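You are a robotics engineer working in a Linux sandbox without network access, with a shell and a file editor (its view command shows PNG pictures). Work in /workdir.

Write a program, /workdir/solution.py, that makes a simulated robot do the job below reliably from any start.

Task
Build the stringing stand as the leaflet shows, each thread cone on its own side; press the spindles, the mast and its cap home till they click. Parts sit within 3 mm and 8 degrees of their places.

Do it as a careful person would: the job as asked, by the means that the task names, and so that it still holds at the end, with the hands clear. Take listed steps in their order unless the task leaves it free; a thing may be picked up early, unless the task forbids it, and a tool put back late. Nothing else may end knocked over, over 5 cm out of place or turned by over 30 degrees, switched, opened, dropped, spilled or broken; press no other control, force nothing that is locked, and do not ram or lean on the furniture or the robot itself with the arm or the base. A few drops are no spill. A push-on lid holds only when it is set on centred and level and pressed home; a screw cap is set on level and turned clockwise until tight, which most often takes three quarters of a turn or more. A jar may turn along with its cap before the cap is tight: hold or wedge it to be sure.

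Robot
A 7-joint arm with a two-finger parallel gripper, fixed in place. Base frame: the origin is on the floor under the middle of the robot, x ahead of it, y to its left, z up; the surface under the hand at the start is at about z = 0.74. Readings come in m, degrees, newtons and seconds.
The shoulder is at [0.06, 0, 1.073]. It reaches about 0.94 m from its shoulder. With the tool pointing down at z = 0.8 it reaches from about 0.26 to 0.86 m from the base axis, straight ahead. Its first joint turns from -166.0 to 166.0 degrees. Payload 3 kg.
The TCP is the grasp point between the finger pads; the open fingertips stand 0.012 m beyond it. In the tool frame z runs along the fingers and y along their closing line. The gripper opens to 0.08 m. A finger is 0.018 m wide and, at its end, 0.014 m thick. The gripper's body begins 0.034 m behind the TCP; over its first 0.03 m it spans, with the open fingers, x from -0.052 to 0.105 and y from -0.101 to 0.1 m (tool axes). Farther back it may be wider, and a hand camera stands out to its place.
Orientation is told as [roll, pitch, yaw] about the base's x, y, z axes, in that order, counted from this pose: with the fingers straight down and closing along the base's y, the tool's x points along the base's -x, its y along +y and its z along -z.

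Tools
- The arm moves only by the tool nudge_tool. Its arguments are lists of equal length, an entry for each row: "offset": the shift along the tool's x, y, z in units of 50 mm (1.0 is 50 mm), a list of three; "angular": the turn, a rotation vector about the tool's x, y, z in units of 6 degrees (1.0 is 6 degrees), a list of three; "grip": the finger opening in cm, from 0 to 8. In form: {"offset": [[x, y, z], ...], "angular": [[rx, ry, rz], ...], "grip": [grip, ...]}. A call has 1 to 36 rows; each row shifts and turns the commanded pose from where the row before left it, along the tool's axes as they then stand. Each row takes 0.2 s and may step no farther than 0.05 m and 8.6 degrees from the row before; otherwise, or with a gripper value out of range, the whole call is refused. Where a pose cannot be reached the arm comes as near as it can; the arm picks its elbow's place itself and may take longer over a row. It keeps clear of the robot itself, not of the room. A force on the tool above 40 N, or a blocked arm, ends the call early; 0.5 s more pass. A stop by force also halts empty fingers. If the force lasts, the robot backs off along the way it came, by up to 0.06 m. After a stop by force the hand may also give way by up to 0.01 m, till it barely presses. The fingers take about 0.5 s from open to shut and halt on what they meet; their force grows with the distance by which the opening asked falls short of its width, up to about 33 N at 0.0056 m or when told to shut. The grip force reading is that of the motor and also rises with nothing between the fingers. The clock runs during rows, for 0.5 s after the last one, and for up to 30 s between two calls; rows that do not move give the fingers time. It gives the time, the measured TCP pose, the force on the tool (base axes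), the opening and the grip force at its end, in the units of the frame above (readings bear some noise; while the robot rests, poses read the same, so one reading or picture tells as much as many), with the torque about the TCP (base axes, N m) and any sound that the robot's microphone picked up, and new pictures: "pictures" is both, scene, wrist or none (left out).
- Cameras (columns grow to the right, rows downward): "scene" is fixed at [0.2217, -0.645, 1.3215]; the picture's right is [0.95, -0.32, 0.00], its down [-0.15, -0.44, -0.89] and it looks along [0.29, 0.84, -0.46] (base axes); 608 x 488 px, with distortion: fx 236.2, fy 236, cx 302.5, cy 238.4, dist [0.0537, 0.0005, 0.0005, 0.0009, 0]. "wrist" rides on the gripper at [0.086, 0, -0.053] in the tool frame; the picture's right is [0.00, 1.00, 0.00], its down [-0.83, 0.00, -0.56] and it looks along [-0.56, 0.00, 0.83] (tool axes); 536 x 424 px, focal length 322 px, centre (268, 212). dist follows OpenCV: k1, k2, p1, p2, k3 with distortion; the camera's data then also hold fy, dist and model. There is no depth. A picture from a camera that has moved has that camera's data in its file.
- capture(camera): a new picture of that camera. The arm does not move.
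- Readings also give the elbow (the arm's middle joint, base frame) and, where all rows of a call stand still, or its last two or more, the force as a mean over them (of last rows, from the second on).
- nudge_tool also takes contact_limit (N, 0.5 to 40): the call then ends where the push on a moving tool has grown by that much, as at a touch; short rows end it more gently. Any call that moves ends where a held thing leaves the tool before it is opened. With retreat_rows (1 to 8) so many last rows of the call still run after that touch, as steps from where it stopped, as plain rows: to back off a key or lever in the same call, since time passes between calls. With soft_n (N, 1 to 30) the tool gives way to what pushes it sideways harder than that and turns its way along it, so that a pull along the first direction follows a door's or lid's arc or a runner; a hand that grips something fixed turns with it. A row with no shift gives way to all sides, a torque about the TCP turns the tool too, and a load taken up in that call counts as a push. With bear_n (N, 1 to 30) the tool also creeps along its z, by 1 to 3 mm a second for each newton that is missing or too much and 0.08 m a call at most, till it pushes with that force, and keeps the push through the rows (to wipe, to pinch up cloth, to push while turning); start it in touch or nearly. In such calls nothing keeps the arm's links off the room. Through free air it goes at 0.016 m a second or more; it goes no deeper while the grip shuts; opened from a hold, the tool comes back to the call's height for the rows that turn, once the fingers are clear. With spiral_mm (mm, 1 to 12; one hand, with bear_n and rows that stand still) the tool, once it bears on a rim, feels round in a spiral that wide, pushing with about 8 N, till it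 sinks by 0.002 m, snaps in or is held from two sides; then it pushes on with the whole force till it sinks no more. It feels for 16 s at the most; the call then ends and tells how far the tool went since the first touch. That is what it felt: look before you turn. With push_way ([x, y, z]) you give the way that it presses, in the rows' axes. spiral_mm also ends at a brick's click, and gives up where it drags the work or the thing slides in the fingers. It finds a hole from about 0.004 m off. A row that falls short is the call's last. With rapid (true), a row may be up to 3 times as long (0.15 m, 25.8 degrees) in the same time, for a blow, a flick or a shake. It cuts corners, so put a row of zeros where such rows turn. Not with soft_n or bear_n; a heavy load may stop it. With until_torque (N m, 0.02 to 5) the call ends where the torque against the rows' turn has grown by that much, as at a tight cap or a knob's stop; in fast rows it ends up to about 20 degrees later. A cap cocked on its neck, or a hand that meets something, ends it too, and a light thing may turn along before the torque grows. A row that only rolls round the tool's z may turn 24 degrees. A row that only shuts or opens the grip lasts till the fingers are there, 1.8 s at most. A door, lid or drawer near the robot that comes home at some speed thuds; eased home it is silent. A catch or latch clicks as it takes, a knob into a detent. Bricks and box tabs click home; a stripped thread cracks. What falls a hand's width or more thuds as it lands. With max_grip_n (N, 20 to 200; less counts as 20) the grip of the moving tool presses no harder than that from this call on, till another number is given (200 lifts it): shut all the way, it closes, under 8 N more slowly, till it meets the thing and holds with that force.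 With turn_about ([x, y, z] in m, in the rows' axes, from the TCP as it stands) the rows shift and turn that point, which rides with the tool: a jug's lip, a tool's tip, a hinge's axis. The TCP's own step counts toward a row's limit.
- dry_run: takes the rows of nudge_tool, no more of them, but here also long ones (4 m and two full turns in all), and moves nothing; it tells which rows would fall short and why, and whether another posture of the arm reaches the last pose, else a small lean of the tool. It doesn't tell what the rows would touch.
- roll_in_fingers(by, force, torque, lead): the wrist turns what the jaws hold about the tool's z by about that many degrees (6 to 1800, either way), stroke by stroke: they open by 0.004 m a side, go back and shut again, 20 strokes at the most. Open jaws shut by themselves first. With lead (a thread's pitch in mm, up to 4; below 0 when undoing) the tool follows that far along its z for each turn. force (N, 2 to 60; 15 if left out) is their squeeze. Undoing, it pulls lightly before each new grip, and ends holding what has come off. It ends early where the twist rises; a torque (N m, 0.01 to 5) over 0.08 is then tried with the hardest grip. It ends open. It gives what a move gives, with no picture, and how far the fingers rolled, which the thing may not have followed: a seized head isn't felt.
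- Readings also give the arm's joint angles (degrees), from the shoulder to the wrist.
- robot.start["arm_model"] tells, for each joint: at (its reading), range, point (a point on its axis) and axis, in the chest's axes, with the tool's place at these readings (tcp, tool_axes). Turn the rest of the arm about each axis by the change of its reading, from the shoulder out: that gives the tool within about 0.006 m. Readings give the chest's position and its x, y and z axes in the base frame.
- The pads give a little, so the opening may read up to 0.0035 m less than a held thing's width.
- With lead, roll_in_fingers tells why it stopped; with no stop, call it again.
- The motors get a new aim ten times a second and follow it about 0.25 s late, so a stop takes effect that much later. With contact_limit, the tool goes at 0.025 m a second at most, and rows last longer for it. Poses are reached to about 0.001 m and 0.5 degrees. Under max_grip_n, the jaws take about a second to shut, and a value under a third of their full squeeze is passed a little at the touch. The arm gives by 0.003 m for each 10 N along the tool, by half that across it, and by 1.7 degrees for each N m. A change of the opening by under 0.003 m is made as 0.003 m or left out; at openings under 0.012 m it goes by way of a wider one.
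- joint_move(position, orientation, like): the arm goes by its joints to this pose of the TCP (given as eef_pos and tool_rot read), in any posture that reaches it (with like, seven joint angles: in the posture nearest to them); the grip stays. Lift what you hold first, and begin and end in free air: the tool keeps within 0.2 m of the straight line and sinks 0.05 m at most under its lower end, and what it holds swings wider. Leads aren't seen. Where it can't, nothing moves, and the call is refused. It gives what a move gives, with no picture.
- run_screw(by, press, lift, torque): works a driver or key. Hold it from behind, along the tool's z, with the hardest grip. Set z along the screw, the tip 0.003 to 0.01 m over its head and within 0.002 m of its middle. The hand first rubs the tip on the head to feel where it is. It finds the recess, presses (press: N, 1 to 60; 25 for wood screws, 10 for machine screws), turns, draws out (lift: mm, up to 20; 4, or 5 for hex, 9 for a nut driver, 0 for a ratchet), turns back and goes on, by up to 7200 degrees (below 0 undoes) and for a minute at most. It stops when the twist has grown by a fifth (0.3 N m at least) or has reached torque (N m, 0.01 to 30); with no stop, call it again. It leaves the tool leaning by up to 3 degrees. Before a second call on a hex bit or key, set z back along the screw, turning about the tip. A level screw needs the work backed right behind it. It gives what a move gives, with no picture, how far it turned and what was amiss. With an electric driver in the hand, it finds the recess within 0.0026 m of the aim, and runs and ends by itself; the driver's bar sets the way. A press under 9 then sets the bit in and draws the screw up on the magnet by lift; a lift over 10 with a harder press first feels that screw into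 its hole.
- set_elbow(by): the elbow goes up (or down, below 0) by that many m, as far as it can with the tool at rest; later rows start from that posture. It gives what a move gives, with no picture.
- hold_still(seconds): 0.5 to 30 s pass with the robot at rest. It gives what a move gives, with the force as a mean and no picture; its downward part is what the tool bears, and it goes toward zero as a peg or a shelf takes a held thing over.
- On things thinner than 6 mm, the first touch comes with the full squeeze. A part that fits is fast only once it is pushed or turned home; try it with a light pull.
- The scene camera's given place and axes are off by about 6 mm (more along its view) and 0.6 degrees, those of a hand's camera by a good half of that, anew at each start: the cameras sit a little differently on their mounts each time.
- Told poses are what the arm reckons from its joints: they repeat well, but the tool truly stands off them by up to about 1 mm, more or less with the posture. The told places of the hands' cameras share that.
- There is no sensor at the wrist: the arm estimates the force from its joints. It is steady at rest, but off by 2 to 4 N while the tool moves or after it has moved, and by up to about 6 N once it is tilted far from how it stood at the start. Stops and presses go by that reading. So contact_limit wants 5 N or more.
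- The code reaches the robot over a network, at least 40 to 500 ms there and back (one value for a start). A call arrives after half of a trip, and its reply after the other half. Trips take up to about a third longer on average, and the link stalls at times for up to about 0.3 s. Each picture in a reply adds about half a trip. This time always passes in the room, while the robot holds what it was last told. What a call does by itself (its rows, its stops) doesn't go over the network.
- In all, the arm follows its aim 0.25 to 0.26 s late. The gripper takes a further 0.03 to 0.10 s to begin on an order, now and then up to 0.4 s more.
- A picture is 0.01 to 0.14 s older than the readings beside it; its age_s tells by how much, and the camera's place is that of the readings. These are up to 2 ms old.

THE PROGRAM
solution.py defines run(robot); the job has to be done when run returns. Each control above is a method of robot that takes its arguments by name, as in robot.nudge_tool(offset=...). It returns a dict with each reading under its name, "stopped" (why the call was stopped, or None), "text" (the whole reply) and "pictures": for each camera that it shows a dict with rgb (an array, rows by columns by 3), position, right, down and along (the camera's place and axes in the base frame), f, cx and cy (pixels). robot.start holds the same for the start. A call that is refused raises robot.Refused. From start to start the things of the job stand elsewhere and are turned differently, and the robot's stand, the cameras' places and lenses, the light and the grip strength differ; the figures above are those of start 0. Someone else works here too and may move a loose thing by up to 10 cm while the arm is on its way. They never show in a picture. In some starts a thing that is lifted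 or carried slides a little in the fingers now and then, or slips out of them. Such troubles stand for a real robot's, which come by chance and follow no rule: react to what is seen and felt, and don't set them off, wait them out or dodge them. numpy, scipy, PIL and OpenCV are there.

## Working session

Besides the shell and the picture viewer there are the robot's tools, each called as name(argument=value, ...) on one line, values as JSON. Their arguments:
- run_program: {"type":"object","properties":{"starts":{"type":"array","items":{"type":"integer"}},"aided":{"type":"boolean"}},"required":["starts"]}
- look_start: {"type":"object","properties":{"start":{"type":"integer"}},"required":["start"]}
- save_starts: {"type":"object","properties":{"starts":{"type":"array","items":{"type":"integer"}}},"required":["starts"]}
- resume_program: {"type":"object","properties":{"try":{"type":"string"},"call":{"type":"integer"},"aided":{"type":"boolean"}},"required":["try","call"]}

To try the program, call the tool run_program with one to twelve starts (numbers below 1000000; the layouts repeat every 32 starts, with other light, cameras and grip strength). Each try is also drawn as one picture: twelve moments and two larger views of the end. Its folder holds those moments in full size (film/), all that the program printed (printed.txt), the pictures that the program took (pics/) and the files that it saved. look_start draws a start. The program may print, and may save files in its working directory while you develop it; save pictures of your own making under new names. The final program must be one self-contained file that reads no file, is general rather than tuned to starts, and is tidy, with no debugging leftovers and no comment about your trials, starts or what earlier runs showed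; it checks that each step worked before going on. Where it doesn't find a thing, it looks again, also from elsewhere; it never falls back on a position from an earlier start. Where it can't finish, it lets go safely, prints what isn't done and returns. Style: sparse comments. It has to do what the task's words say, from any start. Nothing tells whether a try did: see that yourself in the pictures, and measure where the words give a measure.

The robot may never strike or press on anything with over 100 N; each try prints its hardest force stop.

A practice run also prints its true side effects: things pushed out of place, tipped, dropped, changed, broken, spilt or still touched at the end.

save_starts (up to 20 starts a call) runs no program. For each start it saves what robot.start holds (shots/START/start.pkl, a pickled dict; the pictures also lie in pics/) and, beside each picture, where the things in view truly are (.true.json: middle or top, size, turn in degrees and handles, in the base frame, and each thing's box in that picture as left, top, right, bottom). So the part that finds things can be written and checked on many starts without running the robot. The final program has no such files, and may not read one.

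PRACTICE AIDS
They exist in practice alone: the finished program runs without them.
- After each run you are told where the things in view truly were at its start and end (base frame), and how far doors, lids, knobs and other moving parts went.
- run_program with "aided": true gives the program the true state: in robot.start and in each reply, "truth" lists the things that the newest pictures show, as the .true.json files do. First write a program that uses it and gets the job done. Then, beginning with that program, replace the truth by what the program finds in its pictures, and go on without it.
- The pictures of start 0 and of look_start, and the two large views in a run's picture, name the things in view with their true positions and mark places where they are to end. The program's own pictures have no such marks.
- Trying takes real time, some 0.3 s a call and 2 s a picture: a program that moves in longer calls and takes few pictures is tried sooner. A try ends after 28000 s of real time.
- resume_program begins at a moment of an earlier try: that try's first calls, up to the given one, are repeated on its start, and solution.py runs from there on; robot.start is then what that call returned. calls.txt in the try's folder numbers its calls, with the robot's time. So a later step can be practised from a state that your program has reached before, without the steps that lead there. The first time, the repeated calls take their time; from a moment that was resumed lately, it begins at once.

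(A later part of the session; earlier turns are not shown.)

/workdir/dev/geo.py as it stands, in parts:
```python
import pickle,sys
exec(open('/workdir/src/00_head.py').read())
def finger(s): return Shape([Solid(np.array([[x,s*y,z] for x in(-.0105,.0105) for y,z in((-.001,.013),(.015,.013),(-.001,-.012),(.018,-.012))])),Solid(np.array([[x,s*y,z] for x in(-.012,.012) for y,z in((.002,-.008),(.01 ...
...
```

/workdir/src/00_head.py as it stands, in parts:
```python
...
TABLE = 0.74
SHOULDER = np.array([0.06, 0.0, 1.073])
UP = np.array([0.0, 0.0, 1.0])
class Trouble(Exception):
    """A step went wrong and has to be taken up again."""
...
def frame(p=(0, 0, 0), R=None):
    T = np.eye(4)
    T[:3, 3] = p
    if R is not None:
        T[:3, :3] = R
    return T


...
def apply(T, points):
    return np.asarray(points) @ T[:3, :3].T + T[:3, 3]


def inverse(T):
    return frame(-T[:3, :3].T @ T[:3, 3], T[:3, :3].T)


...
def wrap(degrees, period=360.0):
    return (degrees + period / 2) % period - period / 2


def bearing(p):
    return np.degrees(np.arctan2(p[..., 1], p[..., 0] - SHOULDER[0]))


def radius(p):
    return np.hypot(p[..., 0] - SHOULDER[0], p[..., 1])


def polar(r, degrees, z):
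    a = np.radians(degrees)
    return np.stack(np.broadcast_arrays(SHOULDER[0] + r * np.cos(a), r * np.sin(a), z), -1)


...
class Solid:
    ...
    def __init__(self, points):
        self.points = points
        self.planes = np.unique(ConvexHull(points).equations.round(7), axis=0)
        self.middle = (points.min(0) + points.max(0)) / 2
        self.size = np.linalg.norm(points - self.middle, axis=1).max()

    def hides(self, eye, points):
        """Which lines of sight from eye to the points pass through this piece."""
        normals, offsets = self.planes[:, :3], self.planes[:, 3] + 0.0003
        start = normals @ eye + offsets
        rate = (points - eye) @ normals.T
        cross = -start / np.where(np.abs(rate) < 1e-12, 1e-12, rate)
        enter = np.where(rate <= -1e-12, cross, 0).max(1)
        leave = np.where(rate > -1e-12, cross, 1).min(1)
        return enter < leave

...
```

View /workdir/tmp/a.png

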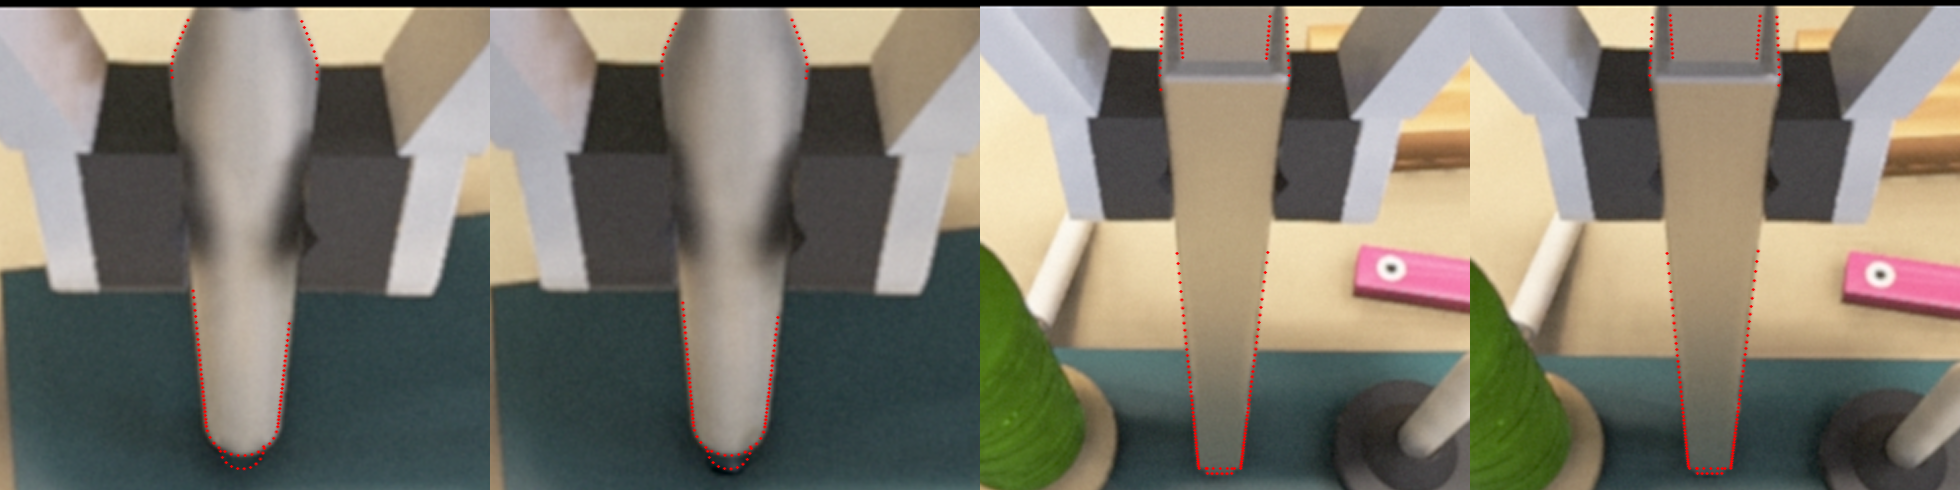

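```bash
cd /workdir; cat > src/40_arm.py <<'E'


# ---------------------------------------------------------------- reach and clearance

HAND_DOWN = np.diag([-1.0, 1.0, -1.0])
CAMERA = np.array([0.086, 0.0, -0.053])
CAMERA_ALONG = np.array([-0.562, 0.0, 0.827])


def orientation(yaw, pitch, roll=0.0):
    """The tool's axes. With pitch above zero the hand leans away from its camera."""
    angles = np.stack(np.broadcast_arrays(roll, pitch, yaw), -1)
    matrices = Rotation.from_euler("xyz", angles.reshape(-1, 3), degrees=True).as_matrix()
    return matrices.reshape(angles.shape[:-1] + (3, 3)) @ HAND_DOWN


def unit(v):
    return v / (np.linalg.norm(v, axis=-1, keepdims=True) + 1e-12)


def posture(poses):
    """For poses (x, y, z, yaw, pitch): how easily the arm reaches them (out of reach below 0, at ease
    from 1), and balls (x, y, z, radius) that cover its wrist and forearm."""
    upper, fore = 0.3266, 0.3928
    p, R = poses[:, :3], orientation(poses[:, 3], poses[:, 4])
    z = R[:, :, 2]
    corner = p - 0.207 * z
    forearm = unit(polar(1.0, bearing(p), -0.2) - SHOULDER * [1, 1, 0])
    for _ in range(8):
        out = unit(forearm - (forearm * z).sum(1, keepdims=True) * z)
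        wrist = corner - 0.088 * out
        span = np.linalg.norm(wrist - SHOULDER, axis=1)
        bend = np.arccos(np.clip((span ** 2 + fore ** 2 - upper ** 2) / (2 * span * fore), -1, 1))
        slope = np.arctan2(wrist[:, 2] - SHOULDER[2], radius(wrist)) - bend - np.radians(12.1)
        forearm = polar(np.cos(slope), bearing(wrist), np.sin(slope)) - SHOULDER * [1, 1, 0]
    side = np.cross(out, z)
    flex = np.degrees(np.arccos(np.clip((forearm * z).sum(1), -1, 1)))
    flipped = (side * np.cross(UP, polar(1.0, bearing(wrist), 0.0) - SHOULDER * [1, 1, 0])).sum(1) < 0.2
    twist = np.degrees(np.arctan2(-(R[:, :, 0] * side).sum(1), -(R[:, :, 0] * out).sum(1)))
    nominal = poses[:, 3] - bearing(p)
    twist = nominal + wrap(twist - nominal)
    ease = np.min([(0.7165 - span) / 0.03, (span - 0.235) / 0.06, np.where(flipped, -1, (flex - 16) / 22),
                   (twist + 110) / 25, (202 - twist) / 20], 0)
    centres = [corner, wrist, wrist + 0.06 * side, wrist - 0.06 * side, wrist - 0.1 * forearm, wrist - 0.2 * forearm]
    balls = np.concatenate([np.stack(centres, 1), np.full((len(p), len(centres), 1), 0.06)], 2)
    return ease, balls


def hand_balls(opening):
    balls = [(x, y, -0.044, 0.010) for x in (-0.011, 0.011) for y in np.linspace(-0.093, 0.093, 15)]
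    balls += [(0, y, -0.066, 0.027) for y in np.linspace(-0.077, 0.077, 9)]
    balls += [(0, y, -0.096, 0.032) for y in np.linspace(-0.072, 0.072, 7)]
    balls += [(0, 0, z, 0.046) for z in (-0.115, -0.14, -0.17)] + [(0, -0.06, -0.13, 0.032)]
    balls += [(-0.042, y, z, 0.012) for y in (-0.014, 0, 0.014) for z in (-0.052, -0.068, -0.084)]
    balls += [(0.089, y, -0.06, 0.02) for y in (-0.008, 0.008)] + [(0.04, 0, -0.09, 0.013), (0.06, 0, -0.078, 0.013)]
    for side in (-1, 1):
        y = opening / 2
        balls += [(x, side * (y + 0.0075), z, 0.0065) for x in (-0.003, 0.003) for z in (0.0055, -0.004)]
        balls += [(0, side * (y + 0.014), z, 0.012) for z in (-0.015, -0.028)]
    return np.array(balls, float)


def thing_balls(shape, T):
    """Balls that cover a thing at pose T."""
    balls = []
    for solid in shape.solids:
        half = np.sort(solid.half)
        axis = np.eye(3)[solid.half.argmax()]
        reach = max(half[2] - half[1], 0)
        for s in np.linspace(-reach, reach, int(2 * reach / half[1]) + 1):
            balls.append([*apply(T, solid.middle + s * axis), 1.15 * half[1]])
    return np.array(balls)


def clearance(poses, balls, obstacles, links=None):
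    """For each pose, the least gap between the balls (tool frame) and the obstacles or the table."""
    centres = np.einsum("nij,bj->nbi", orientation(poses[:, 3], poses[:, 4]), balls[:, :3]) + poses[:, None, :3]
    radii = np.broadcast_to(balls[:, 3], centres.shape[:2])
    if links is not None:
        centres, radii = np.concatenate([centres, links[..., :3]], 1), np.concatenate([radii, links[..., 3]], 1)
    gaps = np.full(radii.shape, 0.06)
    for shape, T in obstacles:
        near = ((centres - apply(T, shape.middle)) ** 2).sum(-1) < (radii + shape.size + 0.06) ** 2
        if near.any():
            local = apply(inverse(T), centres[near])
            gaps[near] = np.minimum(gaps[near], np.min([s.distance(local) for s in shape.solids], 0) - radii[near])
    return gaps.min(1), (centres[..., 2] - radii).min(1) - TABLE


def between(a, b, step=0.04, turn_step=7.0):
    """Poses from a (left out) to b, on an arc round the robot."""
    count = int(np.ceil(max(np.linalg.norm(b[:3] - a[:3]) / step * 1.1, np.abs(b[3:] - a[3:]).sum() / turn_step, 1)))
    s = np.arange(1, count + 1)[:, None] / count
    poses = a + s * (b - a)
    s = s[:, 0]
    poses[:, :3] = polar(radius(a) + s * (radius(b) - radius(a)), bearing(a) + s * (bearing(b) - bearing(a)), poses[:, 2])
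    return poses


def raised(pose, by):
    return pose + np.array([0, 0, by, 0, 0])


def plan_route(start, goal, balls, obstacles, least_height):
    """Waypoints up, across and down; the way across may be drawn in or out to stay within reach."""
    def at(pose, r, z):
        return np.array([*polar(r, bearing(pose), z), *pose[3:]])

    def radii(pose):
        own = radius(pose)
        return [own] + [r for r in (0.8, 0.73, 0.66, 0.58, 0.5) if abs(r - own) > 0.03]

    lowest = max(min(start[2], goal[2]), TABLE + least_height - min(
        clearance(np.array([[*p[:2], TABLE, *p[3:]]]), balls, [])[1][0] for p in (start, goal)))
    options = [(2 * z + abs(a - radius(start)) + abs(b - radius(goal)) + abs(a - b), z, a, b)
               for z in lowest + np.arange(0, 0.28, 0.035) for a in radii(start) for b in radii(goal)]
    wanted = min(0.6, posture(np.array([start, goal]))[0].min() - 0.1)
    best = (-np.inf, None)
    for _, z, a, b in sorted(options):
        points = [start, at(start, radius(start), max(z, start[2])), at(start, a, max(z, start[2])),
                  at(goal, b, max(z, goal[2])), at(goal, radius(goal), max(z, goal[2])), goal]
        across = np.vstack([between(p, q, 0.025) for p, q in zip(points[1:4], points[2:5])])
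        ease, links = posture(across)
        merit = min(ease.min() - wanted, 0) * 0.03
        if merit > best[0]:
            merit += min(clearance(across, balls, obstacles, links)[0].min() - 0.025, 0)
        if merit > best[0]:
            best = (merit, points[1:])
        if merit >= 0:
            break
    if best[0] < -0.022:
        raise Trouble("no clear way for the arm")
    return best[1]


# ---------------------------------------------------------------- the arm

class Arm:
    def __init__(self, robot):
        self.robot = robot
        self.state = robot.start
        self.grip = 0.08
        self.sounds = ""

    @property
    def position(self):
        return np.array(self.state["eef_pos"], float)

    @property
    def tool(self):
        roll, pitch, yaw = self.state["tool_rot"]
        return frame(self.position, orientation(yaw, pitch, roll))

    @property
    def pose(self):
        _, pitch, yaw = self.state["tool_rot"]
        joints = self.state["joint angles"]
        rough = bearing(self.position) - joints[6] - joints[4] * np.cos(np.radians(joints[5]))
        return np.array([*self.position, rough + wrap(yaw - rough), pitch])

    @property
    def opening(self):
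        return self.state["gripper_width"]

    @property
    def force(self):
        return np.array(self.state["ft_force"], float)

    def take(self, reply):
        self.state = reply
        self.sounds += " ".join(line for line in reply["text"].splitlines() if line.startswith("heard"))
        return reply["stopped"] is None and "out of reach" not in reply["text"]

    def follow(self, poses, **options):
        """Runs through the poses, from where the tool is measured to be. False if it stopped early."""
        for first in range(0, len(poses), 36):
            chunk = poses[first:first + 36]
            places = np.vstack([self.position, chunk[:, :3]])
            axes = np.concatenate([self.tool[None, :3, :3], orientation(chunk[:, 3], chunk[:, 4])])
            shifts = np.einsum("nji,nj->ni", axes[:-1], np.diff(places, axis=0))
            turns = Rotation.from_matrix(axes[:-1].transpose(0, 2, 1) @ axes[1:]).as_rotvec(degrees=True)
            shifts *= np.minimum(1, 0.0495 / (np.linalg.norm(shifts, axis=1, keepdims=True) + 1e-12))
            turns *= np.minimum(1, 8.5 / (np.linalg.norm(turns, axis=1, keepdims=True) + 1e-12))
            if not self.take(self.robot.nudge_tool(offset=(shifts / 0.05).tolist(), angular=(turns / 6).tolist(),
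                                                   grip=[self.grip * 100] * len(chunk), **options)):
                return False
        return True

    def move(self, *waypoints, step=0.04, **options):
        points = [self.pose, *waypoints]
        legs = [between(a, b, step) for a, b in zip(points, points[1:]) if np.abs(a - b).max() > 1e-6]
        return self.follow(np.vstack(legs), **options) if legs else True

    def shift(self, by, rows=1, **options):
        """Shifts the commanded pose, whatever load the tool is under."""
        rows = max(rows, int(np.linalg.norm(by) / 0.04) + 1)
        row = (self.tool[:3, :3].T @ by / rows / 0.05).tolist()
        return self.take(self.robot.nudge_tool(offset=[row] * rows, angular=[[0.0] * 3] * rows,
                                               grip=[self.grip * 100] * rows, **options))

    def settle(self, pose, within=0.0004, tries=4):
        for _ in range(tries):
            if np.linalg.norm(self.position - pose[:3]) < within and np.abs(self.pose[3:] - pose[3:]).max() < 0.8:
                return True
            if not self.move(pose, step=0.01):
                return False
        return np.linalg.norm(self.position - pose[:3]) < 0.003

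    def set_grip(self, opening):
        self.grip = float(np.clip(opening, 0, 0.08))
        self.shift(np.zeros(3), rows=2)
E
python3 - <<'E'
import re
s=open('/workdir/src/00_head.py').read()
s=s.replace('''        self.middle = (points.min(0) + points.max(0)) / 2
        self.size = np.linalg.norm(points - self.middle, axis=1).max()

    def hides''','''        self.middle = (points.min(0) + points.max(0)) / 2
        self.half = points.max(0) - self.middle

    def distance(self, points):
        """The distance from the box, or for a turned piece the cylinder, that encloses it."""
        d = np.abs(points - self.middle)
        if len(self.points) > 8:
            d[:, 0], d[:, 1] = np.hypot(d[:, 0], d[:, 1]), -1
        d -= self.half
        return np.linalg.norm(np.maximum(d, 0), axis=1) + np.minimum(d.max(1), 0)

    def hides''')
open('/workdir/src/00_head.py','w').write(s)
E
cat src/00_head.py src/10_shapes.py src/20_fit.py src/40_arm.py > solution.py; cat >> solution.py <<'E'
import pickle
def run(robot):
    a=Arm(robot)
    truth={}
    def note(o):
        for t in o.get('truth',[]): truth[(t['name'],round(t['centre'][0],2),round(t['centre'][1],2))]=t
    note(robot.start)
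    mid=np.mean([bearing(np.array(t['centre'])) for t in truth.values()])
    b0=bearing(a.position); shots=[]
    a.move(np.array([*a.position[:2],1.12,*a.pose[3:]]))
    for b,r,z,pitch,dy in [(b0,.52,1.15,15,0),(mid+22,.52,1.15,15,0),(mid-3,.52,1.15,15,0),(mid-28,.52,1.15,15,0),(mid-15,.66,1.05,5,0),(mid+15,.62,1.03,20,0),(mid,.5,1.03,25,90)]:
        q=np.array([*polar(r,b,z),b+dy,pitch]); a.move(q)
        o=robot.capture(camera='wrist'); note(o)
        shots.append(dict(pic=o['pictures']['wrist'],tool=a.tool,opening=a.opening,joints=a.state['joint angles'],pose=a.pose))
    pickle.dump(dict(shots=shots,truth=list(truth.values())),open('survey.pkl','wb'))
E
```

```text
(no output)
```

run_program(starts=[32,33,34,35,36,37,38,39], aided=true)

```text
start 32: the program ran to its end; ended at 22 s after 15 calls; force stops 0; side effects: none; picture: runs/011_start32/film.png
truly, at the start (base frame, m): stringing stand base middle [0.532, 0.428, 0.753], turned 35.0 degrees; cone seat middle [0.422, 0.239, 0.751], turned -130.0 degrees; lime thread cone middle [0.418, 0.554, 0.798], turned 134.0 degrees; cone seat middle [0.268, 0.363, 0.751], turned 162.0 degrees; violet thread cone middle [0.468, 0.678, 0.798], turned 0.0 degrees; thread guide arm middle [0.699, 0.092, 0.746], turned -65.0 degrees; small bead cup middle [0.217, 0.615, 0.753], turned 33.0 degrees; cone spindle middle [0.681, 0.312, 0.803], turned -27.0 degrees; cone spindle middle [0.73, 0.288, 0.803], turned -27.0 degrees; square mast middle [0.779, 0.263, 0.85], turned -27.0 degrees; mast cap middle [0.607, 0.248, 0.75], turned -69.0 degrees; spindle block middle [0.73, 0.288, 0.754], turned -27.0 degrees; stringing stand leaflet middle [0.826, 0.493, 0.873], turned -46.0 degrees
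truly, at the end (base frame, m): stringing stand base middle [0.532, 0.428, 0.753], turned 35.0 degrees; cone seat middle [0.422, 0.239, 0.751], turned -130.0 degrees; lime thread cone middle [0.418, 0.554, 0.798], turned 134.0 degrees; cone seat middle [0.268, 0.363, 0.751], turned 162.0 degrees; violet thread cone middle [0.468, 0.678, 0.798], turned 0.0 degrees; thread guide arm middle [0.699, 0.092, 0.746], turned -65.0 degrees; small bead cup middle [0.217, 0.615, 0.753], turned 33.0 degrees; cone spindle middle [0.681, 0.312, 0.803], turned -27.0 degrees; cone spindle middle [0.73, 0.288, 0.803], turned -27.0 degrees; square mast middle [0.779, 0.263, 0.85], turned -27.0 degrees; mast cap middle [0.607, 0.248, 0.75], turned -69.0 degrees; spindle block middle [0.73, 0.288, 0.754], turned -27.0 degrees

start 33: the program ran to its end; ended at 23 s after 15 calls; force stops 0; side effects: none; picture: runs/011_start33/film.png
truly, at the start (base frame, m): stringing stand base middle [0.413, 0.42, 0.753], turned 87.0 degrees; cone seat middle [0.512, 0.608, 0.751], turned 144.0 degrees; lime thread cone middle [0.467, 0.799, 0.798], turned -106.0 degrees; cone seat middle [0.233, 0.618, 0.751], turned -130.0 degrees; violet thread cone middle [0.36, 0.67, 0.798], turned -1.0 degrees; thread guide arm middle [0.513, 0.185, 0.746], turned -79.0 degrees; small bead cup middle [0.076, 0.707, 0.753], turned 139.0 degrees; cone spindle middle [0.678, 0.361, 0.803], turned -48.0 degrees; cone spindle middle [0.714, 0.321, 0.803], turned -48.0 degrees; square mast middle [0.751, 0.28, 0.85], turned -48.0 degrees; mast cap middle [0.584, 0.489, 0.75], turned -127.0 degrees; spindle block middle [0.714, 0.321, 0.754], turned -48.0 degrees
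truly, at the end (base frame, m): stringing stand base middle [0.413, 0.42, 0.753], turned 87.0 degrees; cone seat middle [0.512, 0.608, 0.751], turned 144.0 degrees; lime thread cone middle [0.467, 0.799, 0.798], turned -106.0 degrees; cone seat middle [0.233, 0.618, 0.751], turned -130.0 degrees; violet thread cone middle [0.36, 0.67, 0.798], turned -1.0 degrees; thread guide arm middle [0.513, 0.185, 0.746], turned -79.0 degrees; small bead cup middle [0.076, 0.707, 0.753], turned 139.0 degrees; cone spindle middle [0.678, 0.361, 0.803], turned -48.0 degrees; cone spindle middle [0.714, 0.321, 0.803], turned -48.0 degrees; square mast middle [0.751, 0.28, 0.85], turned -48.0 degrees; mast cap middle [0.584, 0.489, 0.75], turned -127.0 degrees; spindle block middle [0.714, 0.321, 0.754], turned -48.0 degrees

start 34: the program ran to its end; ended at 22 s after 15 calls; force stops 0; side effects: none; picture: runs/011_start34/film.png
truly, at the start (base frame, m): stringing stand base middle [0.631, -0.009, 0.753], turned -92.0 degrees; cone seat middle [0.659, 0.476, 0.751], turned -166.0 degrees; lime thread cone middle [0.763, 0.261, 0.798], turned 159.0 degrees; cone seat middle [0.781, 0.09, 0.751], turned 177.0 degrees; violet thread cone middle [0.471, -0.049, 0.798], turned -13.0 degrees; thread guide arm middle [0.442, -0.296, 0.746], turned 154.0 degrees; small bead cup middle [0.63, 0.298, 0.753], turned 137.0 degrees; cone spindle middle [0.679, -0.213, 0.803], turned -99.0 degrees; cone spindle middle [0.671, -0.267, 0.803], turned -99.0 degrees; square mast middle [0.663, -0.322, 0.85], turned -99.0 degrees; mast cap middle [0.525, 0.184, 0.75], turned -110.0 degrees; spindle block middle [0.671, -0.267, 0.754], turned -99.0 degrees
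truly, at the end (base frame, m): stringing stand base middle [0.631, -0.009, 0.753], turned -92.0 degrees; cone seat middle [0.659, 0.476, 0.751], turned -166.0 degrees; lime thread cone middle [0.763, 0.261, 0.798], turned 159.0 degrees; cone seat middle [0.781, 0.09, 0.751], turned 177.0 degrees; violet thread cone middle [0.471, -0.049, 0.798], turned -13.0 degrees; thread guide arm middle [0.442, -0.296, 0.746], turned 154.0 degrees; small bead cup middle [0.63, 0.298, 0.753], turned 137.0 degrees; cone spindle middle [0.679, -0.213, 0.803], turned -99.0 degrees; cone spindle middle [0.671, -0.267, 0.803], turned -99.0 degrees; square mast middle [0.663, -0.322, 0.85], turned -99.0 degrees; mast cap middle [0.525, 0.184, 0.75], turned -110.0 degrees; spindle block middle [0.671, -0.267, 0.754], turned -99.0 degrees; stringing stand leaflet middle [0.958, 0.034, 0.873], turned -85.0 degrees

start 35: the program ran to its end; ended at 21 s after 15 calls; force stops 0; side effects: none; picture: runs/011_start35/film.png
truly, at the start (base frame, m): stringing stand base middle [0.554, 0.399, 0.753], turned -42.0 degrees; cone seat middle [0.294, 0.455, 0.751], turned 134.0 degrees; lime thread cone middle [0.499, 0.662, 0.798], turned 48.0 degrees; cone seat middle [0.398, 0.326, 0.751], turned 26.0 degrees; violet thread cone middle [0.407, 0.529, 0.798], turned -50.0 degrees; thread guide arm middle [0.49, 0.18, 0.746], turned -104.0 degrees; small bead cup middle [0.447, 0.741, 0.753], turned -14.0 degrees; cone spindle middle [0.716, 0.316, 0.803], turned -35.0 degrees; cone spindle middle [0.761, 0.284, 0.803], turned -35.0 degrees; square mast middle [0.805, 0.253, 0.85], turned -35.0 degrees; mast cap middle [0.348, 0.401, 0.75], turned 92.0 degrees
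truly, at the end (base frame, m): stringing stand base middle [0.554, 0.399, 0.753], turned -42.0 degrees; cone seat middle [0.294, 0.455, 0.751], turned 134.0 degrees; lime thread cone middle [0.499, 0.662, 0.798], turned 48.0 degrees; cone seat middle [0.398, 0.326, 0.751], turned 26.0 degrees; violet thread cone middle [0.407, 0.529, 0.798], turned -50.0 degrees; thread guide arm middle [0.49, 0.18, 0.746], turned -104.0 degrees; small bead cup middle [0.447, 0.741, 0.753], turned -14.0 degrees; cone spindle middle [0.716, 0.316, 0.803], turned -35.0 degrees; cone spindle middle [0.761, 0.284, 0.803], turned -35.0 degrees; square mast middle [0.805, 0.253, 0.85], turned -35.0 degrees; mast cap middle [0.348, 0.401, 0.75], turned 92.0 degrees; spindle block middle [0.761, 0.284, 0.754], turned -35.0 degrees

start 36: the program ran to its end; ended at 18 s after 15 calls; force stops 0; side effects: none; picture: runs/011_start36/film.png
truly, at the start (base frame, m): stringing stand base middle [0.605, 0.004, 0.753], turned -85.0 degrees; cone seat middle [0.517, 0.176, 0.751], turned -15.0 degrees; lime thread cone middle [0.701, 0.188, 0.798], turned 26.0 degrees; cone seat middle [0.768, 0.438, 0.751], turned -54.0 degrees; violet thread cone middle [0.483, 0.32, 0.798], turned 99.0 degrees; thread guide arm middle [0.476, -0.014, 0.746], turned 107.0 degrees; small bead cup middle [0.534, 0.438, 0.753], turned 44.0 degrees; cone spindle middle [0.581, -0.222, 0.803], turned -107.0 degrees; cone spindle middle [0.565, -0.275, 0.803], turned -107.0 degrees; square mast middle [0.548, -0.327, 0.85], turned -107.0 degrees; mast cap middle [0.679, -0.272, 0.75], turned -156.0 degrees
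truly, at the end (base frame, m): stringing stand base middle [0.605, 0.004, 0.753], turned -85.0 degrees; cone seat middle [0.517, 0.176, 0.751], turned -15.0 degrees; lime thread cone middle [0.701, 0.188, 0.798], turned 26.0 degrees; cone seat middle [0.768, 0.438, 0.751], turned -54.0 degrees; violet thread cone middle [0.483, 0.32, 0.798], turned 99.0 degrees; thread guide arm middle [0.476, -0.014, 0.746], turned 107.0 degrees; small bead cup middle [0.534, 0.438, 0.753], turned 44.0 degrees; cone spindle middle [0.581, -0.222, 0.803], turned -107.0 degrees; cone spindle middle [0.565, -0.275, 0.803], turned -107.0 degrees; square mast middle [0.548, -0.327, 0.85], turned -107.0 degrees; mast cap middle [0.679, -0.272, 0.75], turned -156.0 degrees; spindle block middle [0.565, -0.275, 0.754], turned -107.0 degrees; stringing stand leaflet middle [0.93, -0.04, 0.873], turned -86.0 degrees

start 37: the program ran to its end; ended at 19 s after 15 calls; force stops 0; side effects: none; picture: runs/011_start37/film.png
truly, at the start (base frame, m): stringing stand base middle [0.667, -0.155, 0.753], turned 83.0 degrees; cone seat middle [0.439, -0.193, 0.751], turned 85.0 degrees; lime thread cone middle [0.637, 0.275, 0.798], turned -29.0 degrees; cone seat middle [0.532, 0.025, 0.751], turned -81.0 degrees; violet thread cone middle [0.76, 0.159, 0.798], turned -113.0 degrees; thread guide arm middle [0.573, -0.37, 0.746], turned 168.0 degrees; small bead cup middle [0.538, 0.15, 0.753], turned 149.0 degrees; cone spindle middle [0.727, -0.33, 0.803], turned -94.0 degrees; cone spindle middle [0.724, -0.385, 0.803], turned -94.0 degrees; square mast middle [0.72, -0.44, 0.85], turned -94.0 degrees; mast cap middle [0.553, -0.072, 0.75], turned -175.0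 degrees; spindle block middle [0.724, -0.385, 0.754], turned -94.0 degrees
truly, at the end (base frame, m): stringing stand base middle [0.667, -0.155, 0.753], turned 83.0 degrees; cone seat middle [0.439, -0.193, 0.751], turned 85.0 degrees; lime thread cone middle [0.637, 0.275, 0.798], turned -29.0 degrees; cone seat middle [0.532, 0.025, 0.751], turned -81.0 degrees; violet thread cone middle [0.76, 0.159, 0.798], turned -113.0 degrees; thread guide arm middle [0.573, -0.37, 0.746], turned 168.0 degrees; small bead cup middle [0.538, 0.15, 0.753], turned 149.0 degrees; cone spindle middle [0.727, -0.33, 0.803], turned -94.0 degrees; cone spindle middle [0.724, -0.385, 0.803], turned -94.0 degrees; square mast middle [0.72, -0.44, 0.85], turned -94.0 degrees; mast cap middle [0.553, -0.072, 0.75], turned -175.0 degrees; spindle block middle [0.724, -0.385, 0.754], turned -94.0 degrees; stringing stand leaflet middle [0.948, -0.143, 0.873], turned -82.0 degrees

start 38: the program ran to its end; ended at 19 s after 15 calls; force stops 0; side effects: none; picture: runs/011_start38/film.png
truly, at the start (base frame, m): stringing stand base middle [0.533, 0.406, 0.753], turned -49.0 degrees; cone seat middle [0.425, 0.724, 0.751], turned 169.0 degrees; lime thread cone middle [0.244, 0.604, 0.798], turned 154.0 degrees; cone seat middle [0.384, 0.629, 0.751], turned -28.0 degrees; violet thread cone middle [0.627, 0.5, 0.798], turned -1.0 degrees; thread guide arm middle [0.787, 0.41, 0.746], turned -31.0 degrees; small bead cup middle [0.361, 0.265, 0.753], turned 49.0 degrees; cone spindle middle [0.744, 0.289, 0.803], turned -47.0 degrees; cone spindle middle [0.781, 0.249, 0.803], turned -47.0 degrees; square mast middle [0.818, 0.208, 0.85], turned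 -47.0 degrees; mast cap middle [0.524, 0.244, 0.75], turned -26.0 degrees
truly, at the end (base frame, m): stringing stand base middle [0.533, 0.406, 0.753], turned -49.0 degrees; cone seat middle [0.425, 0.724, 0.751], turned 169.0 degrees; lime thread cone middle [0.244, 0.604, 0.798], turned 154.0 degrees; cone seat middle [0.384, 0.629, 0.751], turned -28.0 degrees; violet thread cone middle [0.627, 0.5, 0.798], turned -1.0 degrees; thread guide arm middle [0.787, 0.41, 0.746], turned -31.0 degrees; small bead cup middle [0.361, 0.265, 0.753], turned 49.0 degrees; cone spindle middle [0.744, 0.289, 0.803], turned -47.0 degrees; cone spindle middle [0.781, 0.249, 0.803], turned -47.0 degrees; square mast middle [0.818, 0.208, 0.85], turned -47.0 degrees; mast cap middle [0.524, 0.244, 0.75], turned -26.0 degrees; spindle block middle [0.781, 0.249, 0.754], turned -47.0 degrees

start 39: the program ran to its end; ended at 20 s after 15 calls; force stops 0; side effects: none; picture: runs/011_start39/film.png
truly, at the start (base frame, m): stringing stand base middle [0.58, 0.368, 0.753], turned -45.0 degrees; cone seat middle [0.526, 0.207, 0.751], turned -126.0 degrees; lime thread cone middle [0.336, 0.395, 0.798], turned -8.0 degrees; cone seat middle [0.392, 0.305, 0.751], turned -118.0 degrees; violet thread cone middle [0.359, 0.538, 0.798], turned -134.0 degrees; thread guide arm middle [0.648, 0.156, 0.746], turned -114.0 degrees; small bead cup middle [0.199, 0.569, 0.753], turned 86.0 degrees; cone spindle middle [0.796, 0.272, 0.803], turned -17.0 degrees; cone spindle middle [0.849, 0.256, 0.803], turned -17.0 degrees; square mast middle [0.901, 0.24, 0.85], turned -17.0 degrees; mast cap middle [0.669, 0.517, 0.75], turned -4.0 degrees
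truly, at the end (base frame, m): stringing stand base middle [0.58, 0.368, 0.753], turned -45.0 degrees; cone seat middle [0.526, 0.207, 0.751], turned -126.0 degrees; lime thread cone middle [0.336, 0.395, 0.798], turned -8.0 degrees; cone seat middle [0.392, 0.305, 0.751], turned -118.0 degrees; violet thread cone middle [0.359, 0.538, 0.798], turned -134.0 degrees; thread guide arm middle [0.648, 0.156, 0.746], turned -114.0 degrees; small bead cup middle [0.199, 0.569, 0.753], turned 86.0 degrees; cone spindle middle [0.796, 0.272, 0.803], turned -17.0 degrees; cone spindle middle [0.849, 0.256, 0.803], turned -17.0 degrees; square mast middle [0.901, 0.24, 0.85], turned -17.0 degrees; mast cap middle [0.669, 0.517, 0.75], turned -4.0 degrees
```

```bash
cd /workdir && ls && wc -l src/* dev/* && cat src/00_head.py src/10_shapes.py
```

```text
dev
pics
runs
shots
solution.py
src
start0
tmp
  128 src/00_head.py
   38 src/10_shapes.py
  154 src/20_fit.py
  211 src/40_arm.py
   42 dev/explore_base.py
   60 dev/fit0.py
   71 dev/geo.py
   10 dev/geo2.py
   21 dev/geo_base.py
   19 dev/hand.py
   13 dev/mont.py
    9 dev/show.py
   17 dev/t_rel.py
   16 dev/truths.py
  809 total
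"""Builds the stringing stand: spindles, seats, cones, mast, guide arm, cap and bead cup."""
import cv2
import numpy as np
from scipy.spatial import ConvexHull
from scipy.spatial.transform import Rotation

TABLE = 0.74
SHOULDER = np.array([0.06, 0.0, 1.073])
UP = np.array([0.0, 0.0, 1.0])


class Trouble(Exception):
    """A step went wrong and has to be taken up again."""


# ---------------------------------------------------------------- geometry

def frame(p=(0, 0, 0), R=None):
    T = np.eye(4)
    T[:3, 3] = p
    if R is not None:
        T[:3, :3] = R
    return T


def turn(axis, degrees):
    return Rotation.from_rotvec(np.radians(degrees) * np.eye(3)["xyz".index(axis)]).as_matrix()


def standing(x, y, yaw=0.0, z=TABLE):
    return frame((x, y, z), turn("z", yaw))


def apply(T, points):
    return np.asarray(points) @ T[:3, :3].T + T[:3, 3]


def inverse(T):
    return frame(-T[:3, :3].T @ T[:3, 3], T[:3, :3].T)


def yaw_of(T):
    return np.degrees(np.arctan2(T[1, 0], T[0, 0]))


def tilt_of(T):
    return np.degrees(np.arccos(np.clip(T[2, 2], -1, 1)))


def wrap(degrees, period=360.0):
    return (degrees + period / 2) % period - period / 2


def bearing(p):
    return np.degrees(np.arctan2(p[..., 1], p[..., 0] - SHOULDER[0]))


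def radius(p):
    return np.hypot(p[..., 0] - SHOULDER[0], p[..., 1])


def polar(r, degrees, z):
    a = np.radians(degrees)
    return np.stack(np.broadcast_arrays(SHOULDER[0] + r * np.cos(a), r * np.sin(a), z), -1)


def apart(a, b):
    return float(np.hypot(a[0] - b[0], a[1] - b[1]))


def circle(r, z, x=0.0, y=0.0, n=32):
    a = np.arange(n) * 2 * np.pi / n
    return np.stack([x + r * np.cos(a), y + r * np.sin(a), np.full(n, z)], 1)


def rectangle(x0, x1, y0, y1, z):
    return np.array([[x0, y0, z], [x1, y0, z], [x1, y1, z], [x0, y1, z]], float)


class Solid:
    """A convex piece of a thing."""

    def __init__(self, points):
        self.points = points
        self.planes = np.unique(ConvexHull(points).equations.round(7), axis=0)
        self.middle = (points.min(0) + points.max(0)) / 2
        self.half = points.max(0) - self.middle

    def distance(self, points):
        """The distance from the box, or for a turned piece the cylinder, that encloses it."""
        d = np.abs(points - self.middle)
        if len(self.points) > 8:
            d[:, 0], d[:, 1] = np.hypot(d[:, 0], d[:, 1]), -1
        d -= self.half
        return np.linalg.norm(np.maximum(d, 0), axis=1) + np.minimum(d.max(1), 0)

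    def hides(self, eye, points):
        """Which lines of sight from eye to the points pass through this piece."""
        normals, offsets = self.planes[:, :3], self.planes[:, 3] + 0.0003
        start = normals @ eye + offsets
        rate = (points - eye) @ normals.T
        cross = -start / np.where(np.abs(rate) < 1e-12, 1e-12, rate)
        enter = np.where(rate <= -1e-12, cross, 0).max(1)
        leave = np.where(rate > -1e-12, cross, 1).min(1)
        return enter < leave


def box(x0, x1, y0, y1, z0, z1):
    return Solid(np.vstack([rectangle(x0, x1, y0, y1, z0), rectangle(x0, x1, y0, y1, z1)]))


def post(half, z0, z1):
    return box(-half, half, -half, half, z0, z1)


def lathe(*profile):
    return Solid(np.vstack([circle(r, z) for r, z in profile]))


class Shape:
    """Convex pieces, and closed lines that show on faces looking up."""

    def __init__(self, solids, marks=()):
        self.solids, self.marks = solids, marks
        self.points = np.vstack([s.points for s in solids])
        self.low, self.high = self.points.min(0), self.points.max(0)
        self.middle = (self.low + self.high) / 2
        self.size = np.linalg.norm(self.points - self.middle, axis=1).max()


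# ---------------------------------------------------------------- the parts, each with its foot at the origin

DECK, SOCKET_X, SOCKET_Y, RING_Y = 0.026, 0.07, 0.02, -0.035
SHAPES = {
    "base": Shape([box(-0.115, 0.115, -0.065, 0, 0, 0.006), box(-0.115, 0.115, 0, 0.065, 0, DECK),
                   box(-0.115, -0.036, -0.02, 0.001, 0, DECK), box(0.036, 0.115, -0.02, 0.001, 0, DECK)],
                  [circle(0.0046, DECK, side * SOCKET_X, SOCKET_Y, 16) for side in (-1, 1)]
                  + [rectangle(-0.005, 0.005, SOCKET_Y - 0.005, SOCKET_Y + 0.005, DECK),
                     circle(0.0274, 0.0147, 0, RING_Y), circle(0.0234, 0.0147, 0, RING_Y)]),
    "block": Shape([box(-0.085, 0.085, -0.035, 0.035, 0, 0.028)], [rectangle(-0.085, 0.085, -0.035, 0.035, 0.028)]),
    "spindle": Shape([lathe((0.003, 0), (0.0042, 0.002), (0.0042, 0.015)),
                      lathe((0.0065, 0.015), (0.0065, 0.093), (0.0031, 0.1012))], [circle(0.0031, 0.1012, n=12)]),
    "mast": Shape([post(0.0046, 0, 0.017), post(0.0074, 0.017, 0.178), post(0.0048, 0.178, 0.188),
                   lathe((0.0033, 0.188), (0.0033, 0.197), (0.0027, 0.199))]),
    "seat": Shape([lathe((0.028, 0), (0.028, 0.0096)), lathe((0.018, 0.0096), (0.0104, 0.022))],
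                  [circle(0.028, 0.0096), circle(0.0074, 0.022, n=16)]),
    "cone": Shape([lathe((0.031, 0), (0.031, 0.002), (0.0215, 0.0135)),
                   lathe((0.0225, 0.0145), (0.0228, 0.0985), (0.0146, 0.1095)),
                   lathe((0.0142, 0.1095), (0.0134, 0.117))], [circle(0.0134, 0.117)]),
    "arm": Shape([box(-0.085, 0.085, -0.0109, 0.0109, 0, 0.0118)],
                 [rectangle(-0.0052, 0.0052, -0.0052, 0.0052, 0.0118)]
                 + [circle(r, 0.0123, side * SOCKET_X, n=16) for side in (-1, 1) for r in (0.0064, 0.0025)]),
    "cap": Shape([lathe((0.012, 0), (0.012, 0.0157), (0.0093, 0.0187))], [circle(0.0093, 0.0187)]),
    "cup": Shape([lathe((0.0215, 0), (0.023, 0.012)), lathe((0.025, 0.012), (0.0262, 0.026))],
                 [circle(0.0262, 0.026), circle(0.023, 0.026)]),
}


def finger(side):
    pad = [(-0.001, 0.013), (0.015, 0.013), (-0.001, -0.012), (0.018, -0.012)]
    stem = [(0.002, -0.008), (0.019, -0.008), (0.004, -0.04), (0.03, -0.04)]
    return Shape([Solid(np.array([[x, side * y, z] for x in (-half, half) for y, z in piece]))
                  for half, piece in ((0.0105, pad), (0.012, stem))])


FINGERS = {side: finger(side) for side in (-1, 1)}
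```

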